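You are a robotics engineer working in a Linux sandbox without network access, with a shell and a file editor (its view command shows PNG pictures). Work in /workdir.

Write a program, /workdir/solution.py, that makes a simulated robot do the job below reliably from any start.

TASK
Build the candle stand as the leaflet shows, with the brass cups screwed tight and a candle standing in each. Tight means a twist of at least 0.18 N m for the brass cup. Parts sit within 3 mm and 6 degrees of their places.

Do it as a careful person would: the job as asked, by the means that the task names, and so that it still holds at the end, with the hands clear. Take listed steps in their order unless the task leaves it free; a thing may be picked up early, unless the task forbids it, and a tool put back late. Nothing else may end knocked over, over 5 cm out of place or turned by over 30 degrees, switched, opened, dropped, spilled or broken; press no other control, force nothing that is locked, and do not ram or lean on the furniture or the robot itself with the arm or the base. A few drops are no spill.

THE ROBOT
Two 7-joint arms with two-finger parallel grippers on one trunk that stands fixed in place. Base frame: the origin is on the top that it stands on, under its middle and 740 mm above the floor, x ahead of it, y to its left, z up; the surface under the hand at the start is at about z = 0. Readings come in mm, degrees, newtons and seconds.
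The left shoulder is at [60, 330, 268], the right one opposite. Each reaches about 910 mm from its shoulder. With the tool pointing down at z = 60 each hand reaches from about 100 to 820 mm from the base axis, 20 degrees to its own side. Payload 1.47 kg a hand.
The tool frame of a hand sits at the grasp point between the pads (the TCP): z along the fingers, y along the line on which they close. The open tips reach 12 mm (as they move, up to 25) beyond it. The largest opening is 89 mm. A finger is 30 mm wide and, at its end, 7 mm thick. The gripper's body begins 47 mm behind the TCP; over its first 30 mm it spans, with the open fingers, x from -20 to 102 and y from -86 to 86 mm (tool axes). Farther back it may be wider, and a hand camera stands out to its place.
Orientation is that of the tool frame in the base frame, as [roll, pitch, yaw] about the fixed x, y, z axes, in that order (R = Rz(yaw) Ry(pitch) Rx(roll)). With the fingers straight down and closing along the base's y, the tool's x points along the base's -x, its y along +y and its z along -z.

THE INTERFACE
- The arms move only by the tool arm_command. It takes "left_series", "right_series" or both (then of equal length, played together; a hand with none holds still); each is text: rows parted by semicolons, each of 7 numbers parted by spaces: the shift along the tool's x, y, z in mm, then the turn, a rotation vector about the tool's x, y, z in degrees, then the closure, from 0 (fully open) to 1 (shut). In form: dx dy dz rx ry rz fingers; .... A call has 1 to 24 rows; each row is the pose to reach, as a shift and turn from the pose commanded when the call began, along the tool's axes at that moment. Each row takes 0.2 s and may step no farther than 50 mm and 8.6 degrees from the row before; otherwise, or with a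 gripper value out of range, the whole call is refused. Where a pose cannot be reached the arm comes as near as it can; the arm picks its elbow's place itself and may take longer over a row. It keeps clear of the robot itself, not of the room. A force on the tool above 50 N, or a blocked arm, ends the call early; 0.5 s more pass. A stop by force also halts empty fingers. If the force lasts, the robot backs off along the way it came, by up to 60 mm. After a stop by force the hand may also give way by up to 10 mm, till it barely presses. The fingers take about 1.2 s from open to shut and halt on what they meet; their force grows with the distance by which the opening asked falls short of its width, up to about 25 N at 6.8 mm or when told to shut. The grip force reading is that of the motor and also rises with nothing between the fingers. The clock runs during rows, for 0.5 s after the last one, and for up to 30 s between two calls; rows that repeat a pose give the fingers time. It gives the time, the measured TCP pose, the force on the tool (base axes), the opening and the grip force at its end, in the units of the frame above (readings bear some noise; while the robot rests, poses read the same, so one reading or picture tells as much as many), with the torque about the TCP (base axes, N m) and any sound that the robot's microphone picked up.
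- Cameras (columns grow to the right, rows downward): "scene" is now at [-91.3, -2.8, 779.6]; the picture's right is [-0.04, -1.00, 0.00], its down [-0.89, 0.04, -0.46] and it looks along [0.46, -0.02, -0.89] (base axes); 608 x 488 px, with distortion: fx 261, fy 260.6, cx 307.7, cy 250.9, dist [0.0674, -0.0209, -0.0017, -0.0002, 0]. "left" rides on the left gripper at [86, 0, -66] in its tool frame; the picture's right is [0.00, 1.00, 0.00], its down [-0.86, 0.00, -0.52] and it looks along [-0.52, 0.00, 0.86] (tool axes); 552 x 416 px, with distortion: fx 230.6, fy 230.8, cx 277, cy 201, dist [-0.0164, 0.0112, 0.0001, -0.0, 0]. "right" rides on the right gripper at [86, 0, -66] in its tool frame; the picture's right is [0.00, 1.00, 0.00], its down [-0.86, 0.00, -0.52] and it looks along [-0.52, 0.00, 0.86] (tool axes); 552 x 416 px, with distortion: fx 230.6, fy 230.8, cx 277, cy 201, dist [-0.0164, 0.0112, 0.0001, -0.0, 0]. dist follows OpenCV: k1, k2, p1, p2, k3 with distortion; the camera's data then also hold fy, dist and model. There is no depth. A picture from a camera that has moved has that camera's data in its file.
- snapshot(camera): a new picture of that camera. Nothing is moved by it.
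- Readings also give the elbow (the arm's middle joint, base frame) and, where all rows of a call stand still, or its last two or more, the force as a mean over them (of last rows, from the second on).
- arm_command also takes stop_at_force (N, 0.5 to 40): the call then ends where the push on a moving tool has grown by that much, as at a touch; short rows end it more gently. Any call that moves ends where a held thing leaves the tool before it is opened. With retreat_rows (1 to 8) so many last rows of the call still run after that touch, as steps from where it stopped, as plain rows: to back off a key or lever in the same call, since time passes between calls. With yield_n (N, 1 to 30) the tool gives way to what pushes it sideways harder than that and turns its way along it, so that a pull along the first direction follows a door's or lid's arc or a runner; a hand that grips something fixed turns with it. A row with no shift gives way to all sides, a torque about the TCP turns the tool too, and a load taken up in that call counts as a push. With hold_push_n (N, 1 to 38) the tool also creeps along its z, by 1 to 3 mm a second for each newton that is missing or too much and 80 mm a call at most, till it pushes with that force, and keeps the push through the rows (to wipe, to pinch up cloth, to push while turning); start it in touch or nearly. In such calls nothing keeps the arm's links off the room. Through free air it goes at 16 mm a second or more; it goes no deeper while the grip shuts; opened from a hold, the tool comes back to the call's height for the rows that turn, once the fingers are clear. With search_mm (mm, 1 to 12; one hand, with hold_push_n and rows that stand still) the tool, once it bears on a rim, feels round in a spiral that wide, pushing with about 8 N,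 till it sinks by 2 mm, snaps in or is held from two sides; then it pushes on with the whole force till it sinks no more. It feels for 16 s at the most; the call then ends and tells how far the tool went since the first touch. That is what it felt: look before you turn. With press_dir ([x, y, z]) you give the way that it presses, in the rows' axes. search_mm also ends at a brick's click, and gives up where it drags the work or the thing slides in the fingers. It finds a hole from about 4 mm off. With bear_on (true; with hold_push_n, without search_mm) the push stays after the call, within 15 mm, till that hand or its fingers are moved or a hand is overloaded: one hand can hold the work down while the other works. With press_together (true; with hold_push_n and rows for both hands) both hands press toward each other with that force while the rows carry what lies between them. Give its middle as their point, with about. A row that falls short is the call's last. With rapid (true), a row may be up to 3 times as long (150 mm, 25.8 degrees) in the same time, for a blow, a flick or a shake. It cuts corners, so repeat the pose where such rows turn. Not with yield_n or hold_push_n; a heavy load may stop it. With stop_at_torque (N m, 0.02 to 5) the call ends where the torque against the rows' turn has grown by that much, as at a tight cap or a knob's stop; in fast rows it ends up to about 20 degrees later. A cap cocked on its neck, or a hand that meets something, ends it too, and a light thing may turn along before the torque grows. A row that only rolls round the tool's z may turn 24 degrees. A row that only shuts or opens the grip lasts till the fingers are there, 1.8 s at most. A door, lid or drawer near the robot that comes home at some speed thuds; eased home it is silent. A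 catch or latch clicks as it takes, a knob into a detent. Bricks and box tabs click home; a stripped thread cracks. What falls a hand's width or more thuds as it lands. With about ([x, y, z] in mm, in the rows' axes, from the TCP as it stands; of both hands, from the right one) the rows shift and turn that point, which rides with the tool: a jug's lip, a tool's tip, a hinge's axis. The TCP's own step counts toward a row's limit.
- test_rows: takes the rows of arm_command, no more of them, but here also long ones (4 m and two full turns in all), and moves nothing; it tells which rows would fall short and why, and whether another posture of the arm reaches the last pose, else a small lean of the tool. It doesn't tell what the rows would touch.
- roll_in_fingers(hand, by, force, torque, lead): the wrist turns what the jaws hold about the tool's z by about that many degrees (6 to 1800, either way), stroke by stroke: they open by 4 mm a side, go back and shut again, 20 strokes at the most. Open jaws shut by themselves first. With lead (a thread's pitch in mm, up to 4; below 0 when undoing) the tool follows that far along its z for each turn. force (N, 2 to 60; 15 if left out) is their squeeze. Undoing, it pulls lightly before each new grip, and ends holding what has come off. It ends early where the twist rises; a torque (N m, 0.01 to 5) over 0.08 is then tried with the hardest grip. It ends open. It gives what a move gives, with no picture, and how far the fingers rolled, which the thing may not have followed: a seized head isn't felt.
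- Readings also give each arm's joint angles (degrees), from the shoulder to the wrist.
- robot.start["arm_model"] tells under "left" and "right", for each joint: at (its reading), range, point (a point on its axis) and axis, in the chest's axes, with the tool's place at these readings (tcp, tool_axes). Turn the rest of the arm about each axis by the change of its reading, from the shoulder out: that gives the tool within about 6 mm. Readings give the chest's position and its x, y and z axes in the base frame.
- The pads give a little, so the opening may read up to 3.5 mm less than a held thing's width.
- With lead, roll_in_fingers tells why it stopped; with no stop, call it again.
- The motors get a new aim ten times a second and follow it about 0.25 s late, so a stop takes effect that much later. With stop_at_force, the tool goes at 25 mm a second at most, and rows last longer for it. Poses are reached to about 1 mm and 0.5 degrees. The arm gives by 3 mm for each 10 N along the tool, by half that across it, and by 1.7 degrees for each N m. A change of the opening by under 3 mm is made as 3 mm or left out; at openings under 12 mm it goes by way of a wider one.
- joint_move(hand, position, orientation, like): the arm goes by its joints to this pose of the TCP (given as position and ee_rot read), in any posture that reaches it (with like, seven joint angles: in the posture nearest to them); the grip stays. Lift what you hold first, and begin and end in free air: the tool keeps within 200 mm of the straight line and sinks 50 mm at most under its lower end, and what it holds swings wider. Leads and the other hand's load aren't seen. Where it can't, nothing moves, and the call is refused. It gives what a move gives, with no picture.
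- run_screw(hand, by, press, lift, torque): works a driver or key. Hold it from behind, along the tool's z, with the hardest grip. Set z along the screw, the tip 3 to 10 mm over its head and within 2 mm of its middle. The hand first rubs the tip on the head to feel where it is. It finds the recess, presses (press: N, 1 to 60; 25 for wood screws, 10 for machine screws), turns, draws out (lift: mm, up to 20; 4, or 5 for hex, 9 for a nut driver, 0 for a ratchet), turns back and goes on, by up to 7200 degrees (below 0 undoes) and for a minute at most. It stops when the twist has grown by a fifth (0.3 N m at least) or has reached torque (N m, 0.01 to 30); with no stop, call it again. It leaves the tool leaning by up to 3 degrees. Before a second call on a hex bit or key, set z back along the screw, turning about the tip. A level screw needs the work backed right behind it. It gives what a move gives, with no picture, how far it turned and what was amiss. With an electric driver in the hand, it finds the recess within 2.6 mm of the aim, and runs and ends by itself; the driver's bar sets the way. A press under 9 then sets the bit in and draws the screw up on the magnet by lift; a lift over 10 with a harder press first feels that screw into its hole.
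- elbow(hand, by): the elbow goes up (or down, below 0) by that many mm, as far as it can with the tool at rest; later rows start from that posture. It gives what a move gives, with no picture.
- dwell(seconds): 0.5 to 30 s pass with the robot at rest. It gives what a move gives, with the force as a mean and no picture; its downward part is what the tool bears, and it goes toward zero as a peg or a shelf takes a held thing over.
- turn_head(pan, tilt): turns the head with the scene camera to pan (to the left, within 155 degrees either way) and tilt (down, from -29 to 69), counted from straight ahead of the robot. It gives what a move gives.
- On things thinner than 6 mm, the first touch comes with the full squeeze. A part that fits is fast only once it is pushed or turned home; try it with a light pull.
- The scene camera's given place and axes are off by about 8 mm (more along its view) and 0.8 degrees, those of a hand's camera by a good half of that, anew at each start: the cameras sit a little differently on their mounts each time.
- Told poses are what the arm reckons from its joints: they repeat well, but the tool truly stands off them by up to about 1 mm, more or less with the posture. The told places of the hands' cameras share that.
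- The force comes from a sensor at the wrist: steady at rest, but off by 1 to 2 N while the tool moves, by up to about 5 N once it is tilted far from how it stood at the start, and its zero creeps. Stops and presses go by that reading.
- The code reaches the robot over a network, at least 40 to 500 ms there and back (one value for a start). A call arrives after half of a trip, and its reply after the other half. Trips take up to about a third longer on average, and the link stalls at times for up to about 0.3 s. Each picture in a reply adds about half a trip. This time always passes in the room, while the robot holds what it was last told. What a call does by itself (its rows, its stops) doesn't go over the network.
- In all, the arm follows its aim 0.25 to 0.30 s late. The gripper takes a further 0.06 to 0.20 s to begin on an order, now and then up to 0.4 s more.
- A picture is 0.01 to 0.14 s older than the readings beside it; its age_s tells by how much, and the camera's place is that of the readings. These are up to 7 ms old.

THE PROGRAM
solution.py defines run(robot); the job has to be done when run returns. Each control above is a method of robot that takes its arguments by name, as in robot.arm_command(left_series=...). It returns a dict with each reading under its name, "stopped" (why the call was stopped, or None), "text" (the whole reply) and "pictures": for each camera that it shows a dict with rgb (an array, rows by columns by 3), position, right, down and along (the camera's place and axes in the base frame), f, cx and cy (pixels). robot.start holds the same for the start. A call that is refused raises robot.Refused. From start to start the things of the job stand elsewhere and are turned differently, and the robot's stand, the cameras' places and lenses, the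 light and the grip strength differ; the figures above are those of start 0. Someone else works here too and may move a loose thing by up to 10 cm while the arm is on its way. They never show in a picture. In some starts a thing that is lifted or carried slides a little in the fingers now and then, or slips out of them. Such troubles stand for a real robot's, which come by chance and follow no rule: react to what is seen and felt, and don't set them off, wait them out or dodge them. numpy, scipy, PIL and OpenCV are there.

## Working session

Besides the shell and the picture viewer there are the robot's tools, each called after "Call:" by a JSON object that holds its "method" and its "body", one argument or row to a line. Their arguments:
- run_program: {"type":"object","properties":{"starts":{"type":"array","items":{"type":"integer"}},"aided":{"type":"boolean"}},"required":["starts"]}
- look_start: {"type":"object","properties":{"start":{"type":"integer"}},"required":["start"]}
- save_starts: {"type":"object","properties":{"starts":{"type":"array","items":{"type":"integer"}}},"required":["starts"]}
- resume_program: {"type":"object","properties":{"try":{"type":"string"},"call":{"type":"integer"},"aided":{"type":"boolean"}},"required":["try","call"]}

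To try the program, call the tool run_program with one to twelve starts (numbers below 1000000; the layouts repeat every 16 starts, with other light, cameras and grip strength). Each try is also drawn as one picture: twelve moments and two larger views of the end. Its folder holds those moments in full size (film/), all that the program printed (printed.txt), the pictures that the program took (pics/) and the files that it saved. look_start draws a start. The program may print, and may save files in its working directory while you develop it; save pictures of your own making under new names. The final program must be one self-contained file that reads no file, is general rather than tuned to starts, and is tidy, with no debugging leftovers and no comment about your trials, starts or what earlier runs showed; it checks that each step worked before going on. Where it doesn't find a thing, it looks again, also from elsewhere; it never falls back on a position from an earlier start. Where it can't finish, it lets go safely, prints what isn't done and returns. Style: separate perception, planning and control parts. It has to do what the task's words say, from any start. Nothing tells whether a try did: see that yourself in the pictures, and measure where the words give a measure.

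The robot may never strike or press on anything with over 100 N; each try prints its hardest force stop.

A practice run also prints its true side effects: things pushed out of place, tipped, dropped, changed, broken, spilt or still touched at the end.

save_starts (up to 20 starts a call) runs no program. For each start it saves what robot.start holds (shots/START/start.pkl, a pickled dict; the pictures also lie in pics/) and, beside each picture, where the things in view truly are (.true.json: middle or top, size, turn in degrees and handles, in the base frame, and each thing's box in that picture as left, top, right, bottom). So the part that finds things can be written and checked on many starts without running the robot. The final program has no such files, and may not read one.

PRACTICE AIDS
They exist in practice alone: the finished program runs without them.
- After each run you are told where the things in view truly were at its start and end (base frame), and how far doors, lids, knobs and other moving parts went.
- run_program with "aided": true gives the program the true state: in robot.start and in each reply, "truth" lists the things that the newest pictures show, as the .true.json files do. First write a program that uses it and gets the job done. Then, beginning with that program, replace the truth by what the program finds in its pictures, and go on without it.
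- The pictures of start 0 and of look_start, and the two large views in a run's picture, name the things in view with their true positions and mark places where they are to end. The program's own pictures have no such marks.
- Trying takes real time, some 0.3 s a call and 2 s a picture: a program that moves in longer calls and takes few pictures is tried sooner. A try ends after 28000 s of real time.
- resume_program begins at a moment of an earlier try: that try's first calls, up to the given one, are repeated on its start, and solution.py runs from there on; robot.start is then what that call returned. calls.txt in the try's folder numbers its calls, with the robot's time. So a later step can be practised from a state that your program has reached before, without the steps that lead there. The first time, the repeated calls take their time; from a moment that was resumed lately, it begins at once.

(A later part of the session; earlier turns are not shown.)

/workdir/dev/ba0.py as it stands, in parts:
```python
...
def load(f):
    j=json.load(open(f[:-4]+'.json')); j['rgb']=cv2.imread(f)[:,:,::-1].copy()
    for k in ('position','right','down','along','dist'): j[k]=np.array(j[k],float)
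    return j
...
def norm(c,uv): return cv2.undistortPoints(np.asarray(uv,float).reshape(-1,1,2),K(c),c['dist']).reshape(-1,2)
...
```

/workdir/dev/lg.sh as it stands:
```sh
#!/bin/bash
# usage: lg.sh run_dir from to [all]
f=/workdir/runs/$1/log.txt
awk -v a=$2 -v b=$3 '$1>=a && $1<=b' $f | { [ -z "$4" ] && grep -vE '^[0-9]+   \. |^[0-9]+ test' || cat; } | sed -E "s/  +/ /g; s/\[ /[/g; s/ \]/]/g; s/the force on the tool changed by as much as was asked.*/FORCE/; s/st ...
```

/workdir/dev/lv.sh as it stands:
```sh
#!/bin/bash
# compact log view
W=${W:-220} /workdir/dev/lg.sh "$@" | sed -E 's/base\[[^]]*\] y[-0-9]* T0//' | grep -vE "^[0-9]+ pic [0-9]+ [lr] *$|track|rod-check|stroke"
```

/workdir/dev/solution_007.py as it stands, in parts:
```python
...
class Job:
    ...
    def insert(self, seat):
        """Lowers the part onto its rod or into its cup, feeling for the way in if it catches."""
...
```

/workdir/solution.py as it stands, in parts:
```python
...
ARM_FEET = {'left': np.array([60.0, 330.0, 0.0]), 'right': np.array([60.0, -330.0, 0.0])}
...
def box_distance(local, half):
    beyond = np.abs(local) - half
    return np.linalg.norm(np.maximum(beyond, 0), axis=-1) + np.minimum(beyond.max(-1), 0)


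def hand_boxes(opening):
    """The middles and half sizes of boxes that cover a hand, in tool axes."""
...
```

```bash
cd /workdir; grep -l "left the tool" runs/*/log.txt; grep -c "slipped out" runs/01[0-4]*/log.txt | grep -v ":0"; for f in runs/01[2346]*/log.txt; do grep -m1 "left the tool" $f | cut -c1-100 | sed "s|^|$f |"; done; W=230 dev/lv.sh 016_start60 760 1130 | grep -v "track\|rod-check\|best q\|tighten" | cut -c1-180 | head -90
```

```text
runs/012_start9/log.txt
runs/016_start48/log.txt
runs/016_start52/log.txt
runs/016_start60/log.txt
runs/012_start9/log.txt 710   . 395 arm_c r [441.3, -173.7, 105.8] w 0.0 F [-0.1, 0.0, 0.1] q [ 20   0   2 139   0  41  -8] 
runs/016_start48/log.txt 412   . 260 arm_c l [422.6, 137.0, 199.1] w 0.0 F [0.8, 0.4, 0.1] q [ 25  -9   2 132   0  57  -2]  s
runs/016_start52/log.txt 441   . 271 arm_c l [438.0, -44.0, 105.0] w 0.0 F [-1.0, 0.3, 0.4] q [ 42  20   2 112  -1  48   1]  
runs/016_start60/log.txt 791   . 395 arm_c l [473.0, 164.0, 105.0] w 0.0 F [0.6, 0.5, -0.3] q [ 20   6   2 132   0  42   7]  
765 DROP cup rod [278.9 162.4 230.7]
768 SETBACK the cup slipped out of the fingers
770 pic 99 r  knob[302, 141, 54] y78 T0 ball[303, 141, 89] y88 T0
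770 noticed cup [130.6 274.7 17.7] tilt 106 q 0.83
770 FETCH cup [472.6 164.8 27.3] tilt 0 left cost 0.8 lean 0 pitch 0 [0. 0. 22.6] 
780 pic 100 l  cup[473, 164, 27] y-19 T0
780 refit cup [472.9 164.4 27.3] [0.4 -0.4 0.] tilt 0/0 e 0.88 q 0.89
783 pic 101 l  cup[473, 164, 27] y-19 T0
783 refit cup [473.4 164. 27.3] [0.4 -0.4 0.] tilt 0/0 e 0.93 q 1.00
791 SETBACK the left hand did not get through (row 4: the held thing left the tool; 
794 pic 102 l  cup[473, 167, 27] y-27 T0
794 noticed cup [472.8 166.9 27.1] tilt 0 q 0.91
794 FETCH cup [472.8 166.9 27.1] tilt 0 left cost 0.5 lean 0 pitch 0 [0. 0. 22.6] 
800 pic 103 l  cup[473, 167, 27] y-27 T0
800 refit cup [472.5 167.1 27.1] [-0.4 0.1 0.] tilt 0/0 e 0.89 q 0.91
803 pic 104 l  cup[473, 167, 27] y-27 T0
803 refit cup [472.7 166.5 27.2] [0.2 -0.6 0.1] tilt 0/0 e 0.94 q 1.00
814 pic 105 l  knob[302, 141, 54] y78 T0 ball[303, 141, 89] y88 T0 cup[302, 141, 207] y-48 T0
814 held cup [0.6 0.3 22.9] [0.6 0.3 -0.] pitch 0.1/0.3 q 0.88 at [301.7 140.7 207.] w 28.0 28.0
818 pic 106 l  knob[302, 141, 54] y78 T0 ball[303, 141, 89] y88 T0 cup[302, 141, 159] y-48 T0
818 held cup [0. 0.6 22.9] [-0.5 0.3 -0.] pitch 0.3/0.4 q 0.95 at [302. 140.7 159.1] w 28.0 28.0
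822 caught at 0.9
826 engage 5.1
826 pic 107 l  knob[302, 141, 54] y78 T0 ball[302, 141, 89] y88 T0 cup[302, 141, 129] y-48 T0
826 held cup [-0.1 0.5 22.9] [-0.1 -0.1 0.] pitch 0.4/0.8 q 0.97 at [301.9 140.9 128.9] w 28.0 28.0
826 off [0.5 0.9]
885 pic 108 l  knob[301, 141, 54] y78 T0 ball[302, 140, 89] y88 T0 cup[302, 141, 125] y-64 T0
885 SEATED cup on the outer rod -0.1
887 FETCH cup [130.6 274.7 17.7] tilt 106 left cost 33.0 lean 38 pitch 69 [0. 0.8 14.8] rough
892 pic 109 l  cup[129, 276, 19] y42 T105
892 refit cup [130. 275.3 17.7] [-0.6 0.7 -0.] tilt 106/107 e 0.72 q 0.74
896 SETBACK the left hand did not get through (None)
898 FETCH cup [130. 275.3 17.7] tilt 107 left cost 33.0 lean 38 pitch 70 [-0. 0.6 17.8] rough
902 pic 110 l  cup[129, 276, 19] y42 T105
902 refit cup [129.2 275.2 17.7] [-0.8 -0.1 -0.] tilt 107/103 e 0.82 q 0.83
905 SETBACK the left hand did not get through (None)
907 FETCH cup [129.2 275.2 17.7] tilt 103 left cost 28.7 lean 28 pitch 75 [-15.6 0. 23.7] 
911 pic 111 l  cup[129, 276, 19] y42 T105
911 refit cup [129.1 275.1 17.7] [-0.1 -0.1 -0.] tilt 103/101 e 0.80 q 0.80
911 SETBACK something is in the way of the cup
911 FETCH cup [129.1 275.1 17.7] tilt 101 left cost 33.5 lean 38 pitch 64 [-0. 0.9 17.8] rough
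917 pic 112 l  cup[129, 276, 19] y42 T105
917 refit cup [128.9 275.1 17.7] [-0.2 -0.1 -0.] tilt 101/102 e 0.80 q 0.81
922 pic 113 l  cup[129, 276, 19] y42 T105
922 refit cup [128.6 274.9 16.] [-0.3 -0.1 -1.7] tilt 102/104 e 0.84 q 0.85
922 SETBACK something is in the way of the cup
925 FETCH cup [128.6 274.9 16.] tilt 104 left cost 33.5 lean 38 pitch 67 [0. 0.7 19.8] rough
929 pic 114 l  cup[129, 276, 19] y42 T105
929 refit cup [128.5 276.1 16.] [-0.1 1.1 -0.] tilt 104/103 e 0.84 q 0.85
933 pic 115 l  cup[129, 276, 19] y42 T105
933 refit cup [128.8 274.9 16.] [0.2 -1.2 -0.] tilt 103/104 e 0.81 q 0.84
943 pic 116 l  cup[156, 254, 219] y24 T63
943 held cup [-1.8 0.9 16.2] [-1.4 0.9 -3.8] pitch 66.8/27.2 q 0.95 at [156.1 252.6 218.3] w 38.8 39.2
965 FETCH cup [389.8 -6.6 27.] tilt 0 left cost 0.6 lean 0 pitch 0 [0. 0. 22.6] 
969 pic 117 l  cup[389, -5, 27] y4 T0
969 refit cup [388.7 -5.1 27.] [-1.1 1.5 0.] tilt 0/0 e 0.88 q 0.88
972 pic 118 l  cup[389, -5, 27] y4 T0 board[391, 33, 15] y-90 T0
972 refit cup [388.7 -5.5 27.1] [0. -0.4 0.1] tilt 0/0 e 0.97 q 1.00
983 pic 119 l  disc[268, 46, 81] y-71 T0 disc[269, 47, 137] y-92 T0 knob[268, 47, 54] y-165 T0 ball[269, 47, 109] y-51 T0 cup[268, 47, 219] y-1 T0
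983 held cup [0.1 0.5 23.] [0.4 0.5 0.1] pitch 0.2/0.4 q 0.88 at [267.6 46.2 219.5] w 28.0 28.4
986 pic 120 l  disc[268, 46, 81] y-71 T0 disc[269, 47, 137] y-92 T0 knob[268, 47, 54] y-165 T0 ball[269, 47, 109] y-51 T0 cup[268, 47, 199] y-1 T0
986 held cup [0.3 0.4 23.1] [0.2 -0.1 0.1] pitch 0.4/0.4 q 0.91 at [268.3 46.4 199.4] w 28.0 28.4
991 caught at 0.4
994 engage 5.1
994 pic 121 l  disc[267, 46, 81] y-72 T0 disc[268, 47, 137] y-92 T0 knob[268, 47, 54] y-165 T0 ball[268, 47, 109] y-51 T0 cup[268, 47, 169] y-2 T0
994 held cup [-0. 0.5 23.1] [-0.3 0.1 0.1] pitch 0.4/0.8 q 0.93 at [267.4 46.3 168.9] w 28.0 28.4
994 off [-0.4 -0.4]
1062 pic 122 l  disc[268, 46, 81] y-72 T0 disc[269, 46, 137] y-93 T0 knob[269, 46, 54] y-165 T0 ball[269, 47, 109] y-51 T0 cup[268, 47, 165] y-20 T0
1062 SEATED cup on the middle rod -0.2
1064 FETCH candle [511.6 -196.1 67.4] tilt 0 right cost 0.7 lean 0 pitch 0 [0. 0. 35.9] 
1073 pic 123 r  candle[512, -196, 68] y-90 T0
1073 refit candle [512.4 -195.9 67.4] [0.7 0.2 0.] tilt 0/0 e 0.85 q 0.90
1077 pic 124 r  candle[512, -196, 68] y-90 T0
1077 refit candle [512.7 -196.1 67.4] [0.3 -0.2 -0.1] tilt 0/0 e 0.79 q 0.92
1090 pic 125 r  knob[234, -48, 54] y-97 T0 ball[235, -47, 89] y24 T0 candle[233, -48, 283] y-80 T0 cup[234, -47, 125] y-126 T0
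1090 held candle [0.2 -0.4 35.5] [0.2 -0.4 0.] pitch 0.0/0.5 q 0.98 at [233. -47.7 282.6] w 21.6 21.6
1093 pic 126 r  knob[234, -48, 54] y-97 T0 ball[235, -47, 89] y24 T0 candle[233, -48, 223] y-80 T0 cup[234, -47, 125] y-126 T0
1093 held candle [-0.7 0. 35.5] [-0.9 0.4 0.] pitch 0.5/0.5 q 0.96 at [233.8 -48.5 222.5] w 21.6 21.6
1099 engage 10.9
1099 pic 127 r  knob[234, -48, 54] y-97 T0 ball[235, -47, 89] y24 T0 candle[234, -48, 188] y-80 T0 cup[234, -47, 125] y-126 T0
1099 held candle [-1.1 -0. 35.5] [-0.5 -0.1 -0.] pitch 0.5/1.5 q 0.89 at [233.7 -48.4 187.2] w 21.6 21.6
1099 off [-0.6 0.1]
1102 lower: rest 2.2 of 23.0 True
1106 pic 128 r  knob[234, -48, 54] y-97 T0 ball[235, -47, 89] y24 T0 candle[234, -48, 178] y-80 T0 cup[234, -47, 125] y-126 T0
1106 SEATED candle on the outer rod -2.8
1106 FETCH candle [512. -256.2 67.6] tilt 0 right cost 0.9 lean 0 pitch 0 [0. 0. 35.9] 
1111 pic 129 r  candle[513, -256, 68] y-90 T0
1111 refit candle [512.4 -255.8 67.6] [0.4 0.3 0.] tilt 0/0 e 0.88 q 0.93
1115 pic 130 r  candle[513, -256, 68] y-90 T0
1115 refit candle [513.1 -256. 67.6] [0.7 -0.1 -0.1] tilt 0/0 e 0.82 q 0.92
```

```bash
cd /workdir; W=400 dev/lv.sh 016_start50 480 560 | grep -v "track\|rod-check\|best q\|tighten" | cut -c1-330 | head -20; echo; W=230 dev/lv.sh 016_start21 680 950 all | grep -v "track\|rod-check\|best q\|tighten\| \. " | cut -c1-170 | grep -v "pic [0-9]* [lr] *$" | head -70
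```

```text
483 DROP cup rod [291.6 -149.5 229.6]
486 SETBACK the cup slipped out of the fingers
487 pic 78 l  knob[302, -174, 54] y-34 T0 ball[303, -174, 89] y-45 T180
534 find_stand [0.84, 0.84] [302.6 -73.3 36.7] 0.2
534 WORLD stand [302.6 -73.3 37.] tilt 0.0 missing [cup] cup[510 63 27] T0 q0.91 cup[504 -255 27] T0 q0.89 candle[507 -303 68] T0 q0.84 candle[507 -363 68] T0 q0.80 candle[507 -423 68] T0 q0.77
554 pic 95 r  knob[302, -73, 54] y-134 T0 disc[303, -73, 81] y-170 T0 disc[302, -73, 137] y-174 T0 ball[303, -74, 109] y157 T0

682 pic 105 r  knob[221, 93, 54] y-138 T0 ball[221, 93, 89] y138 T0 cup[221, 93, 125] y142 T0
682 SEATED cup on the outer rod -0.1
683 FETCH cup [151.6 295.5 19.8] tilt 101 left cost 32.4 lean 38 pitch 139 [-0. -0.1 14.8] rough
690 test every row is in reach
690 pic 106 l  cup[148, 295, 19] y-31 T105
690 refit cup [151.4 294.8 19.9] [-0.3 -0.7 0.2] tilt 101/104 e 0.79 q 0.92
690 SETBACK the cup does not lie as it seemed to
690 FETCH cup [151.4 294.8 19.9] tilt 104 left cost 34.8 lean 38 pitch 96 [0. 0.1 14.7] rough
693 test left hand would fall short: row 1, 2 (row 1: the arm would meet the robots body; short by 12.0 mm and 0.0 degrees; another posture of the arm reaches the last po
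693 SETBACK the left hand cannot get at the cup that way
693 FETCH cup [151.4 294.8 19.9] tilt 104 left cost 45.3 lean 38 pitch 114 [-0. 0.6 17.6] rough
697 test left hand would fall short: row 1, 2 (row 1: the arm would meet the robots body; short by 13.0 mm and 0.0 degrees; another posture of the arm reaches the last po
697 SETBACK the left hand cannot get at the cup that way
697 FETCH cup [151.4 294.8 19.9] tilt 104 right cost 51.1 lean 38 pitch 96 [0. 0.1 14.7] rough
706 test right hand would fall short: row 1, 2 (row 1: the arm would meet the robots body; short by 13.0 mm and 0.0 degrees; another posture of the arm reaches the last p
706 SETBACK the right hand cannot get at the cup that way
706 FETCH cup [151.4 294.8 19.9] tilt 104 right cost 60.9 lean 38 pitch 114 [-0. 0.6 17.6] rough
711 test right hand would fall short: row 1, 2 (row 1: the arm would meet the robots body; short by 13.0 mm and 0.0 degrees; another posture of the arm reaches the last p
711 SETBACK the right hand cannot get at the cup that way
711 SETBACK no cup was found that a hand can take
755 find_stand [0.81, 0.81] [233.9 -6.1 36.2] 0.3
755 WORLD stand [233.9 -6.1 37.] tilt 0.0 missing [] cup[149 296 18] T102 q0.89 candle[508 -254 67] T0 q0.82 candle[507 -374 68] T0 q0.81 candle[508 -314 67] T0 q0.79
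755 FETCH cup [149.3 296.1 17.9] tilt 102 left cost 35.0 lean 38 pitch 95 [0. -0. 14.8] rough
764 test left hand would fall short: row 1, 2 (row 1: the arm would meet the robots body; short by 15.0 mm and 0.0 degrees; another posture of the arm reaches the last po
764 SETBACK the left hand cannot get at the cup that way
764 FETCH cup [149.3 296.1 17.9] tilt 102 right cost 51.0 lean 38 pitch 95 [0. -0. 14.8] rough
773 test right hand would fall short: row 1, 2 (row 1: the arm would meet the robots body; short by 17.0 mm and 0.0 degrees; another posture of the arm reaches the last p
773 SETBACK the right hand cannot get at the cup that way
773 SETBACK no cup was found that a hand can take
816 find_stand [0.81, 0.81] [233.9 -6.2 36.1] 0.3
816 WORLD stand [233.9 -6.2 37.] tilt 0.0 missing [] cup[149 296 17] T101 q0.89 candle[508 -254 68] T0 q0.81 candle[507 -374 68] T0 q0.81 candle[507 -314 68] T0 q0.75
816 FETCH cup [148.8 296.3 17.2] tilt 101 left cost 35.2 lean 38 pitch 94 [-0. 0. 14.8] rough
826 test left hand would fall short: row 1, 2 (row 1: the arm would meet the robots body; short by 17.0 mm and 0.0 degrees; another posture of the arm reaches the last po
826 SETBACK the left hand cannot get at the cup that way
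826 FETCH cup [148.8 296.3 17.2] tilt 101 right cost 51.1 lean 38 pitch 94 [-0. 0. 14.8] rough
836 test right hand would fall short: row 1, 2 (row 1: the arm would meet the robots body; short by 17.0 mm and 0.0 degrees; another posture of the arm reaches the last p
836 SETBACK the right hand cannot get at the cup that way
836 SETBACK no cup was found that a hand can take
849 pic 133 r  candle[507, -314, 68] y-90 T0
882 find_stand [0.8, 0.8] [233.9 -6.1 36.2] 0.3
882 WORLD stand [233.9 -6.1 37.] tilt 0.0 missing [] cup[149 297 19] T111 q0.66 candle[508 -254 68] T0 q0.83 candle[507 -374 68] T0 q0.77 candle[508 -314 68] T0 q0.76
882 SETBACK no cup was found that a hand can take
928 find_stand [0.82, 0.82] [233.9 -6.2 36.2] 0.2
928 WORLD stand [233.9 -6.2 37.] tilt 0.0 missing [] cup[151 296 19] T104 q0.70 candle[508 -254 68] T0 q0.85 candle[507 -374 68] T0 q0.82 candle[508 -314 68] T0 q0.78
928 FETCH cup [150.7 296. 19.1] tilt 104 left cost 32.9 lean 38 pitch 142 [-0. -0.1 14.8] rough
938 test every row is in reach
938 pic 155 l  cup[148, 295, 19] y-31 T105
938 refit cup [151.3 294.9 20.] [0.7 -1.1 0.8] tilt 104/103 e 0.82 q 0.88
938 SETBACK the cup does not lie as it seemed to
```

View /workdir/runs/016_start50/film.png

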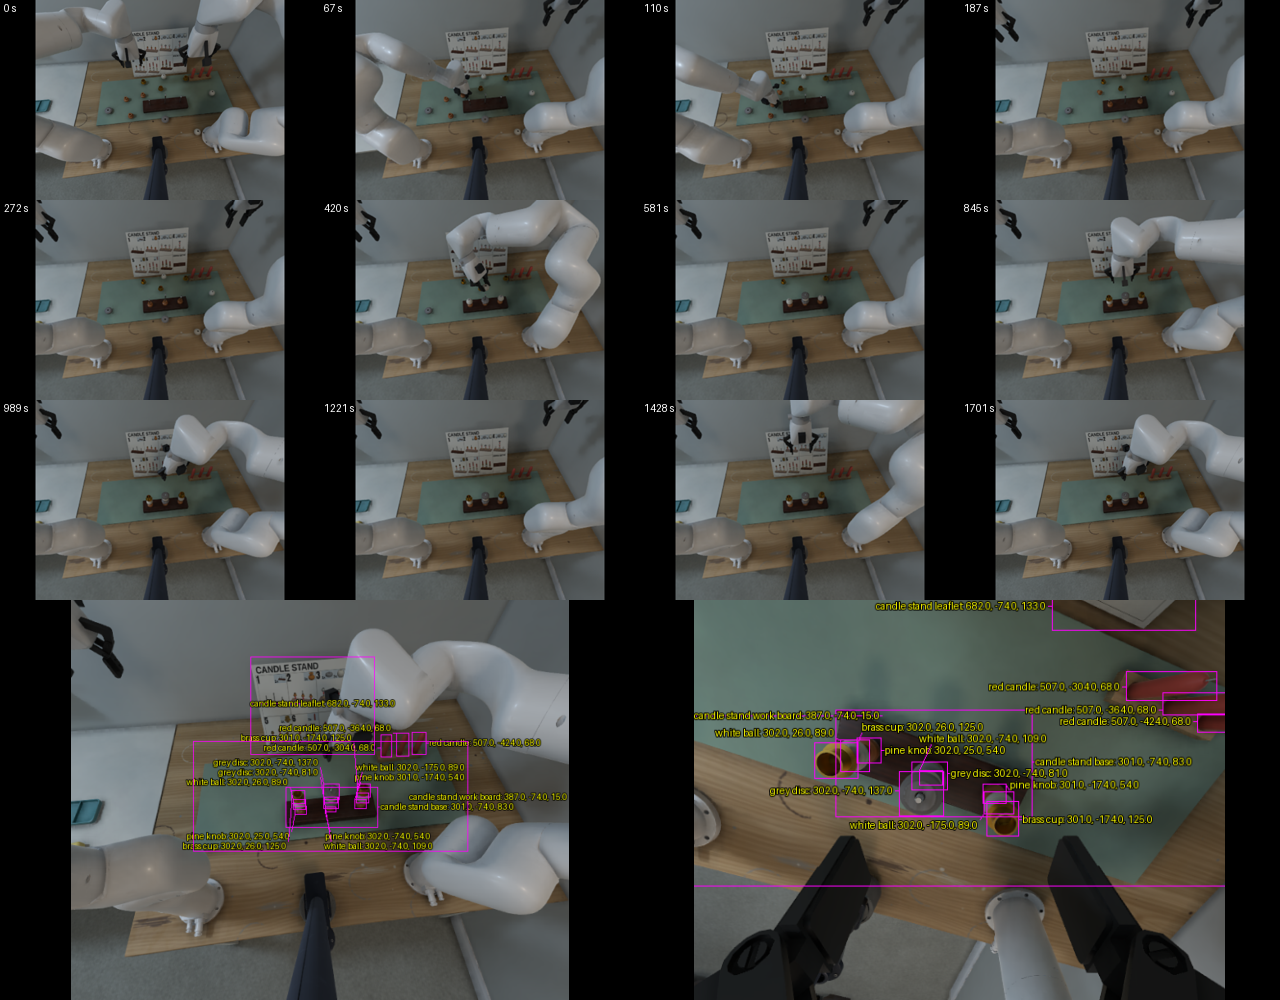

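```bash
cd /workdir/dev; python3 - <<'E'
import pickle,numpy as np
for r,kind,t0 in (('016_start50','cup',484),('016_start43','ball',380)):
    D=pickle.load(open(f'/workdir/runs/{r}/shots.pkl','rb')); seen={}
    for s in D['shots']:
        if s['clock']<t0: continue
        for t in s['truth']:
            if kind in t[0] and t[1][2]<60: seen.setdefault((tuple(int(round(v/6)*6) for v in t[1]),t[3]),[]).append((s['n'],int(s['clock'])))
    print(r,D['room'])
    for k,v in seen.items(): print(k,len(v),v[:4],v[-1])
E
cd ..; W=230 dev/lv.sh 016_start43 380 700 | grep -v "track\|rod-check\|best q\|tighten" | cut -c1-170 | head -90
```

```text
016_start50 (np.float32(784.0), np.float64(-688.0), np.float64(496.0), (np.float64(580.0), np.float64(-284.0), np.float64(140.0)))
((504, -258, 24), 0) 32 [(78, 487), (79, 495), (80, 498), (81, 501)] (109, 689)
((510, 60, 24), 0) 26 [(78, 487), (79, 495), (80, 498), (81, 501)] (103, 597)
((66, 12, 18), 104) 253 [(78, 487), (79, 495), (80, 498), (81, 501)] (330, 1698)
016_start43 (np.float32(784.0), np.float64(-640.0), np.float64(528.0), (np.float64(580.0), np.float64(-232.0), np.float64(192.0)))
((-510, 486, -720), 43) 1 [(62, 383)] (62, 383)
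((174, -342, 18), 100) 25 [(62, 383), (63, 391), (64, 393), (65, 395)] (86, 482)
((-510, 486, -720), 38) 310 [(63, 391), (64, 393), (65, 395), (66, 398)] (372, 1693)
((486, -24, 30), 100) 2 [(88, 515), (89, 517)] (89, 517)
((486, -48, 24), 180) 25 [(96, 594), (97, 600), (98, 603), (99, 605)] (120, 692)
380 DROP ball rod [333.1 -68.6 229.9]
382 SETBACK the ball slipped out of the fingers
384 pic 62 r  knob[344, -69, 54] y-17 T0
414 pic 71 r  candle[507, -314, 68] y-90 T0
427 find_stand [0.81, 0.81] [324.2 -165.5 36.8] 0.1
427 WORLD stand [324.2 -165.5 37.] tilt 0.0 missing [ball] ball[176 -340 19] T54 q0.89 disc[132 -136 10] T0 q0.91 disc[162 29 10] T0 q0.88 cup[406 108 27] T0 q0.97 cup[52
457 pic 82 r  board[387, -24, 15] y-90 T0
464 pic 84 r  knob[344, -69, 54] y-17 T0
468 find_stand [0.81, 0.81] [324. -165.6 36.5] 0.2
468 WORLD stand [324. -165.6 37.] tilt 0.0 missing [ball] ball[176 -340 19] T54 q0.89 disc[132 -136 10] T0 q0.92 disc[162 29 10] T0 q0.89 cup[406 108 27] T0 q0.97 cup[526
468 FETCH ball [175.8 -339.9 18.9] tilt 54 right cost 27.9 lean 38 pitch 90 [0. -0. 14.7] rough
480 pic 85 r  ball[176, -340, 19] y138 T100
480 refit ball [174.5 -339.8 18.9] [-1.3 0.1 -0.] tilt 54/54 e 0.93 q 0.92
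482 pic 86 r  ball[176, -340, 19] y138 T100
482 refit ball [176.6 -340.1 18.9] [2.1 -0.2 0.] tilt 54/78 e 0.57 q 0.52
492 pic 87 r  ball[192, -341, 219] y139 T101
492 held ball [-1.1 -0. 15.1] [-1.1 -0. 1.] pitch 95.1/95.1 q 0.67 at [191.4 -341.4 218.3] w 38.9 38.9
510 FETCH ball [486.1 -24.4 28.7] tilt 80 right cost 9.3 lean 43 pitch 38 [0. 0. 15.2] 
515 pic 88 r  ball[485, -22, 28] y-129 T100
515 refit ball [484.5 -20.9 28.7] [-1.6 3.5 0.] tilt 80/80 e 0.94 q 0.93
518 pic 89 r  ball[485, -22, 28] y-129 T100
518 refit ball [484.7 -20.8 28.7] [0.2 0.1 0.] tilt 80/80 e 0.89 q 0.89
529 pic 90 r  knob[344, -69, 54] y-17 T0 ball[343, -69, 218] y-151 T172
529 held ball [-0.3 0.1 15.1] [-0.7 0.1 -0.3] pitch 37.5/37.5 q 0.57 at [343.5 -68.2 217.8] w 39.2 39.2
531 pic 91 r  knob[344, -69, 54] y-17 T0 ball[342, -70, 159] y-151 T172
531 held ball [0.1 0.3 15.] [0.3 0.1 -0.2] pitch 37.5/37.5 q 0.56 at [343.5 -68.7 158.7] w 39.2 39.2
534 caught at -0.5
537 caught at -0.6
541 engage -0.0
542 pic 92 r  knob[344, -69, 54] y-17 T0 ball[344, -70, 158] y-151 T172
542 held ball [0.1 0.2 14.9] [0. -0.1 -0.1] pitch 37.5/37.5 q 0.57 at [344.8 -69.8 157.8] w 39.2 39.2
546 caught at -0.8
548 caught at -0.8
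552 engage -0.5
554 pic 93 r  knob[344, -69, 54] y-17 T0 ball[344, -70, 158] y-151 T172
554 held ball [-0.4 0.3 14.6] [-0.5 0.1 -0.3] pitch 37.5/37.5 q 0.57 at [344.5 -69.3 158.2] w 39.2 39.2
557 caught at -1.3
560 caught at -1.2
563 engage 1.5
565 pic 94 r  knob[345, -69, 54] y-18 T0 ball[345, -69, 159] y-151 T172
565 held ball [-0.5 0.3 14.7] [1.9 0. -1.4] pitch 37.5/37.5 q 0.60 at [346.1 -69. 159.4] w 39.2 39.2
568 caught at -1.3
571 caught at -1.3
575 engage -0.7
576 pic 95 r  knob[345, -69, 54] y-18 T0 ball[341, -73, 139] y-151 T172
576 held ball [0.3 0.4 14.] [-1.1 0.1 0.8] pitch 37.5/37.5 q 0.58 at [342.6 -72.2 138.7] w 39.2 39.2
595 SETBACK the ball on the outer rod did not go on
595 pic 96 r  ball[488, -46, 27] y-110 T180
621 pic 103 r  ball[488, -46, 27] y-110 T180
638 find_stand [0.84, 0.84] [325.1 -165.6 36.8] 0.2
638 WORLD stand [325.1 -165.6 37.] tilt 0.0 missing [ball] ball[488 -45 27] T0 q0.99 disc[162 29 10] T0 q0.89 disc[132 -136 10] T0 q0.88 cup[406 109 28] T0 q0.95 cup[546 
651 pic 111 r  board[387, -24, 15] y-90 T0
658 pic 113 r  knob[345, -69, 54] y-18 T0
680 find_stand [0.82, 0.82] [325. -165.8 36.5] 0.1
680 WORLD stand [325. -165.8 37.] tilt 0.0 missing [ball] ball[488 -45 27] T0 q0.99 disc[132 -136 10] T0 q0.92 disc[161 29 9] T0 q0.85 cup[406 108 27] T0 q0.97 cup[527 -1
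680 FETCH ball [488.1 -45.4 26.6] tilt 0 right cost 0.6 lean 0 pitch 0 [0. 0. 9.7] 
690 pic 119 r  ball[488, -46, 27] y-110 T180
690 refit ball [488. -46. 26.6] [-0.1 -0.7 -0.] tilt 0/1 e 1.00 q 1.00
692 pic 120 r  ball[488, -46, 27] y-110 T180
692 refit ball [488.1 -46.1 26.6] [0.1 -0. 0.] tilt 0/0 e 0.99 q 0.99
```

```bash
cd /workdir; cat > dev/s6.py <<'E'
import pickle,sys,collections,re
sys.path.insert(0,'/workdir')
from solution import *
from scipy.optimize import differential_evolution
np.set_printoptions(precision=1,suppress=True,linewidth=200)
rows,hov=pickle.load(open('/tmp/self_rows.pkl','rb'))
tests=[rows[i:i+15] for i in range(0,len(rows),15)]
data=[]
for t in tests:
    b=[r for r in t if r['first']]
    if b and 'body' not in b[0]['why']: t=[r for r in t if not r['bad'] and not r['after']]
    for r in t:
        if r['after']: continue
        f=min(ARM_FEET.values(),key=lambda f:np.linalg.norm(r['p']-f))
        if np.linalg.norm((r['p']-f)[:2])<230: data.append((r['p']-f,r['R'],r['first'],np.sign(f[1])))
P=np.array([d[0] for d in data]); R=np.array([d[1] for d in data]); bad=np.array([d[2] for d in data])
print(len(P),bad.sum())
mid,half=hand_boxes(58)
def gaps(B):
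    loc=(B[None,:,:3]-P[:,None])@R
    return (box_distance(loc[:,:,None]-mid,half).min(2)-B[:,3]).min(1)
def loss(g): return np.clip(g[bad],0,None).sum()+np.clip(-g[~bad],0,None).sum()/3
def model(v): return np.array([[v[0],0,v[1],v[2]],[v[3],0,v[4],v[5]],[0,0,v[6],v[7]],[0,0,230,v[8]],[0,0,290,v[8]]])
from scipy.optimize import minimize
best=None
for x0 in ([10,70,80,-20,70,80,150,68,62],[0,40,85,0,110,80,180,65,62],[20,90,66,-30,90,66,130,70,60]):
    r=minimize(lambda v:loss(gaps(model(v))),x0,method='Powell',options=dict(maxfev=500,xtol=0.5))
    g=gaps(model(r.x)); print(r.fun,r.x,'bad gaps',np.sort(g[bad])[[0,5,-20,-10,-5,-3,-2,-1]],'ok gaps',np.sort(g[~bad])[[0,2,5,10,20,50]])
E
timeout 500 python3 dev/s6.py
```

```text
9801 49
65.11917463067805 [  7.5  64.7  75.6 -25.4  57.6  70.6 161.8  68.3  59.8] bad gaps [-11.9  -5.7  -0.1   1.1   2.6   3.7   3.8   4. ] ok gaps [-9.1 -6.2 -5.  -4.  -1.9 -0. ]
65.2751118940786 [  7.   64.6  76.1 -23.4  55.6  72.8 161.7  68.4  59.9] bad gaps [-11.9  -5.9  -0.    1.1   2.5   3.7   3.7   4. ] ok gaps [-9.  -6.2 -5.3 -3.8 -2.  -0.1]
63.96969992744188 [ 12.5  62.9  72.  -24.7  74.4  65.9 161.7  68.4  59.9] bad gaps [-11.4  -6.   -0.6   0.8   2.7   3.5   3.7   4. ] ok gaps [-9.5 -7.4 -5.2 -3.7 -2.  -0. ]
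```

```bash
cd /workdir; W=230 dev/lv.sh 016_start56 262 420 | grep -v "track\|tighten" | cut -c1-170 | head -50; echo;  W=230 dev/lv.sh 016_start49 325 450 | grep -v "track\|tighten" | cut -c1-170 | head -40
```

```text
262 engage 0.5
264 pic 37 l  knob[254, -73, 199] y124 T8
264 held knob [-15.2 0.3 12.8] [0. 0.1 0.] pitch 49.5/49.8 q 0.76 at [253.4 -72.5 197.4] w 34.8 35.2
269 caught at 0.4
272 caught at 0.2
276 engage 0.7
278 pic 38 l  knob[253, -73, 199] y124 T9
278 held knob [-15.4 0.3 13.] [-0.1 0. 0.2] pitch 49.8/50.0 q 0.76 at [252.8 -72.3 197.8] w 34.8 35.2
283 caught at 1.5
287 engage 12.5
287 pic 39 l  knob[250, -74, 162] y124 T9
287 held knob [-15.4 0. 12.9] [1.5 -0.2 -2.] pitch 50.0/50.7 q 0.74 at [250.1 -73.9 160.6] w 34.8 35.2
287 off [-0.5 2.2]
289 lower: rest 88.9 of 103.2 True
296 lower: rest -0.8 of 103.2 False
300 pic 40 l  knob[253, -74, 54] y123 T0
300 best q 0.50 None
300 SETBACK the knob on the middle rod is not in its place
300 pic 41 l  knob[253, -74, 54] y123 T0
300 best q 0.50 None
313 pic 43 r  board[337, -74, 15] y-90 T0
316 pic 44 r  candle[457, -304, 68] y-90 T0 candle[457, -364, 68] y-90 T0
356 find_stand [0.78, 0.78] [253. -72.4 36.] 0.5
356 best q 0.82 -0.49348127363357014
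356 WORLD stand [253. -72.4 37.] tilt 0.0 missing [] ball[482 -494 27] T0 q0.95 ball[422 -60 27] T0 q0.87 ball[201 -417 27] T0 q0.87 disc[150 -46 13] T19 q0.83 disc[175 2
356 FETCH ball [422.4 -60.1 26.8] tilt 0 left cost 0.7 lean 0 pitch 0 [0. 0. 9.7] 
367 pic 54 l  ball[422, -62, 27] y-89 T0
367 refit ball [422.7 -60.5 26.8] [0.3 -0.4 -0.] tilt 0/0 e 1.00 q 1.00
370 pic 55 l  ball[422, -62, 27] y-89 T0
370 refit ball [423.3 -61.7 26.8] [0.6 -1.2 -0.1] tilt 0/0 e 0.98 q 0.98
382 pic 56 l  ball[254, -171, 220] y-118 T0 knob[252, -174, 54] y-88 T0
382 held ball [-1.5 0. 11.9] [-1.4 0. 1.7] pitch 0.0/0.8 q 0.74 at [254.2 -170.6 218.5] w 38.7 38.7
385 pic 57 l  ball[253, -174, 161] y-118 T0 knob[252, -174, 54] y-88 T0
385 held ball [-1.1 -0.5 11.] [0.4 -0.6 -0.9] pitch 0.8/0.2 q 0.81 at [253.1 -173.8 159.4] w 38.7 38.7
390 engage 5.2
390 pic 58 l  ball[252, -174, 130] y-118 T0 knob[252, -174, 54] y-88 T0
390 held ball [-1.1 -0.2 11.] [-0. 0.4 -0.1] pitch 0.2/0.7 q 0.75 at [252. -173.8 128.8] w 38.7 38.7
390 off [0.1 0.1]
393 lower: rest -0.6 of 44.5 False
396 pic 59 l  ball[252, -174, 89] y-116 T0 knob[252, -174, 54] y-88 T0
396 best q 0.83 -0.12823412438250162
396 SEATED ball on the outer rod -0.1
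398 FETCH ball [481.7 -494.4 27.] tilt 0 right cost 1.5 lean 0 pitch 0 [0. 0. 9.7] 
408 pic 60 r  ball[480, -495, 27] y154 T0
408 refit ball [481. -496. 27.] [-0.7 -1.6 0.] tilt 0/1 e 1.00 q 1.00
411 pic 61 r  ball[480, -495, 27] y154 T0
411 refit ball [480.5 -497. 27.1] [-0.5 -1. 0.] tilt 0/0 e 0.98 q 0.97

326 pic 51 r  knob[315, -1, 24] y-7 T105 board[337, -24, 15] y-90 T0
326 refit knob [314.3 0.1 24.4] [-0.3 -0.2 0.] tilt 110/111 e 0.88 q 0.91
338 pic 52 r  knob[168, 17, 227] y14 T6
338 held knob [-7.8 0.1 14.1] [-1.2 0.1 -0.4] pitch 52.4/50.9 q 0.76 at [166.4 16.2 227.4] w 36.4 36.4
340 pic 53 r  knob[168, 17, 198] y14 T5
340 held knob [-7.7 0.1 15.] [0.1 0. 0.9] pitch 50.9/50.6 q 0.75 at [166.5 16.5 197.5] w 36.4 36.4
346 engage 5.8
346 pic 54 r  knob[168, 17, 168] y14 T4
346 held knob [-7.2 0.2 14.1] [0.5 0.1 -0.8] pitch 50.6/50.0 q 0.71 at [166.9 16.5 167.3] w 36.4 36.4
346 off [0.1 -0.7]
353 lower: rest 0.3 of 110.6 False
357 pic 55 r  knob[167, 17, 54] y14 T0
357 best q 0.50 None
357 SETBACK the knob on the middle rod is not in its place
357 pic 56 r  knob[167, 17, 54] y14 T0
357 best q 0.50 None
392 pic 65 r  candle[457, -314, 68] y-90 T0
406 find_stand [0.8, 0.8] [166. 17.8 36.5] 0.3
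406 best q 0.70 0.6526671128464538
406 WORLD stand [166. 17.8 37.] tilt 0.0 missing [] ball[393 -269 27] T0 q0.99 ball[268 -91 26] T0 q0.92 ball[431 -127 27] T0 q0.74 disc[222 362 19] T0 q0.81 disc[243 -31
406 FETCH ball [267.8 -91.2 26.3] tilt 0 left cost 0.9 lean 0 pitch 0 [0. 0. 9.7] 
416 pic 69 l  ball[269, -93, 27] y18 T0
416 refit ball [267.6 -91.8 26.3] [-0.3 -0.6 -0.] tilt 0/0 e 0.96 q 1.00
418 pic 70 l  ball[269, -93, 27] y18 T0
418 refit ball [268.3 -93. 26.2] [0.7 -1.2 -0.1] tilt 0/0 e 0.98 q 0.98
428 pic 71 l  knob[170, -84, 54] y68 T0 ball[169, -82, 221] y-10 T1
428 held ball [-0.4 0.3 11.4] [-0.6 0.3 1.6] pitch 0.1/0.7 q 0.78 at [167.2 -81.4 218.9] w 39.2 39.2
430 pic 72 l  knob[170, -84, 54] y68 T0 ball[170, -84, 161] y-10 T0
430 held ball [-0.9 0.2 11.4] [-0.5 -0.1 -0.] pitch 0.7/1.8 q 0.73 at [168.3 -82.9 159.] w 39.2 39.2
434 engage 5.5
434 pic 73 l  knob[170, -84, 54] y68 T0 ball[169, -84, 131] y-10 T1
434 held ball [-0.6 0.3 11.4] [0.3 0.1 0.] pitch 1.8/1.8 q 0.75 at [168.1 -83.4 128.4] w 39.2 39.2
434 off [0.3 0.1]
438 lower: rest 0.0 of 44.5 False
440 pic 74 l  knob[170, -84, 54] y68 T0 ball[170, -84, 89] y-4 T0
440 best q 0.85 -0.44658021563803796
440 SEATED ball on the outer rod -0.4
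442 FETCH ball [430.9 -127. 26.7] tilt 0 right cost 0.7 lean 0 pitch 0 [0. 0. 9.7] 
450 pic 75 r  ball[431, -128, 27] y12 T0
450 refit ball [431.2 -126.9 26.7] [0.3 0.1 0.] tilt 0/1 e 1.00 q 1.00
```

```bash
cd /workdir; ls; wc -l src/*.py; cat dev/build.py; cat dev/ed.py
```

```text
dev
pics
runs
shots
solution.py
src
src_013
src_014
start0
   191 src/a_common.py
   220 src/b_vision.py
   388 src/c_detect.py
   260 src/d_world.py
   602 src/e_plan.py
   127 src/f_control.py
   564 src/g_job.py
  2352 total
import sys,glob,re
src=''.join(open(f).read() for f in sorted(glob.glob('/workdir/src/*.py')))
if 'final' in sys.argv: src=''.join(l for l in src.splitlines(True) if not l.rstrip().endswith('#DEV'))
else: src+=open('/workdir/dev/hook.py').read()+''.join(open(a).read() for a in sys.argv[1:])
open('/workdir/solution.py','w').write(src); compile(src,'solution.py','exec'); print(len(src.splitlines()),'lines')
import re
def sub(f,a,b):
    f='/workdir/src/'+{'a':'a_common.py','b':'b_vision.py','c':'c_detect.py','d':'d_world.py','e':'e_plan.py','f':'f_control.py','g':'g_job.py'}.get(f,f)
    s=open(f).read(); assert s.count(a)==1,(f,s.count(a),a); open(f,'w').write(s.replace(a,b))
def redef(f,name,new):
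    """replace a top-level def/class or a method (name like '    def foo') up to the next def of the same or lower indent"""
    f='/workdir/src/'+{'a':'a_common.py','b':'b_vision.py','c':'c_detect.py','d':'d_world.py','e':'e_plan.py','f':'f_control.py','g':'g_job.py'}[f]
    L=open(f).read().split('\n'); ind=len(name)-len(name.lstrip())
    i,=[k for k,l in enumerate(L) if l.startswith(name+'(') or l.startswith(name+':')]
    j=i+1
    while j<len(L) and (not L[j].strip() or len(L[j])-len(L[j].lstrip())>ind): j+=1
    while not L[j-1].strip(): j-=1
    L[i:j]=new.strip('\n').split('\n') if new else []
    if not new:
        while i<len(L) and not L[i].strip(): del L[i]
    open(f,'w').write('\n'.join(L))
```

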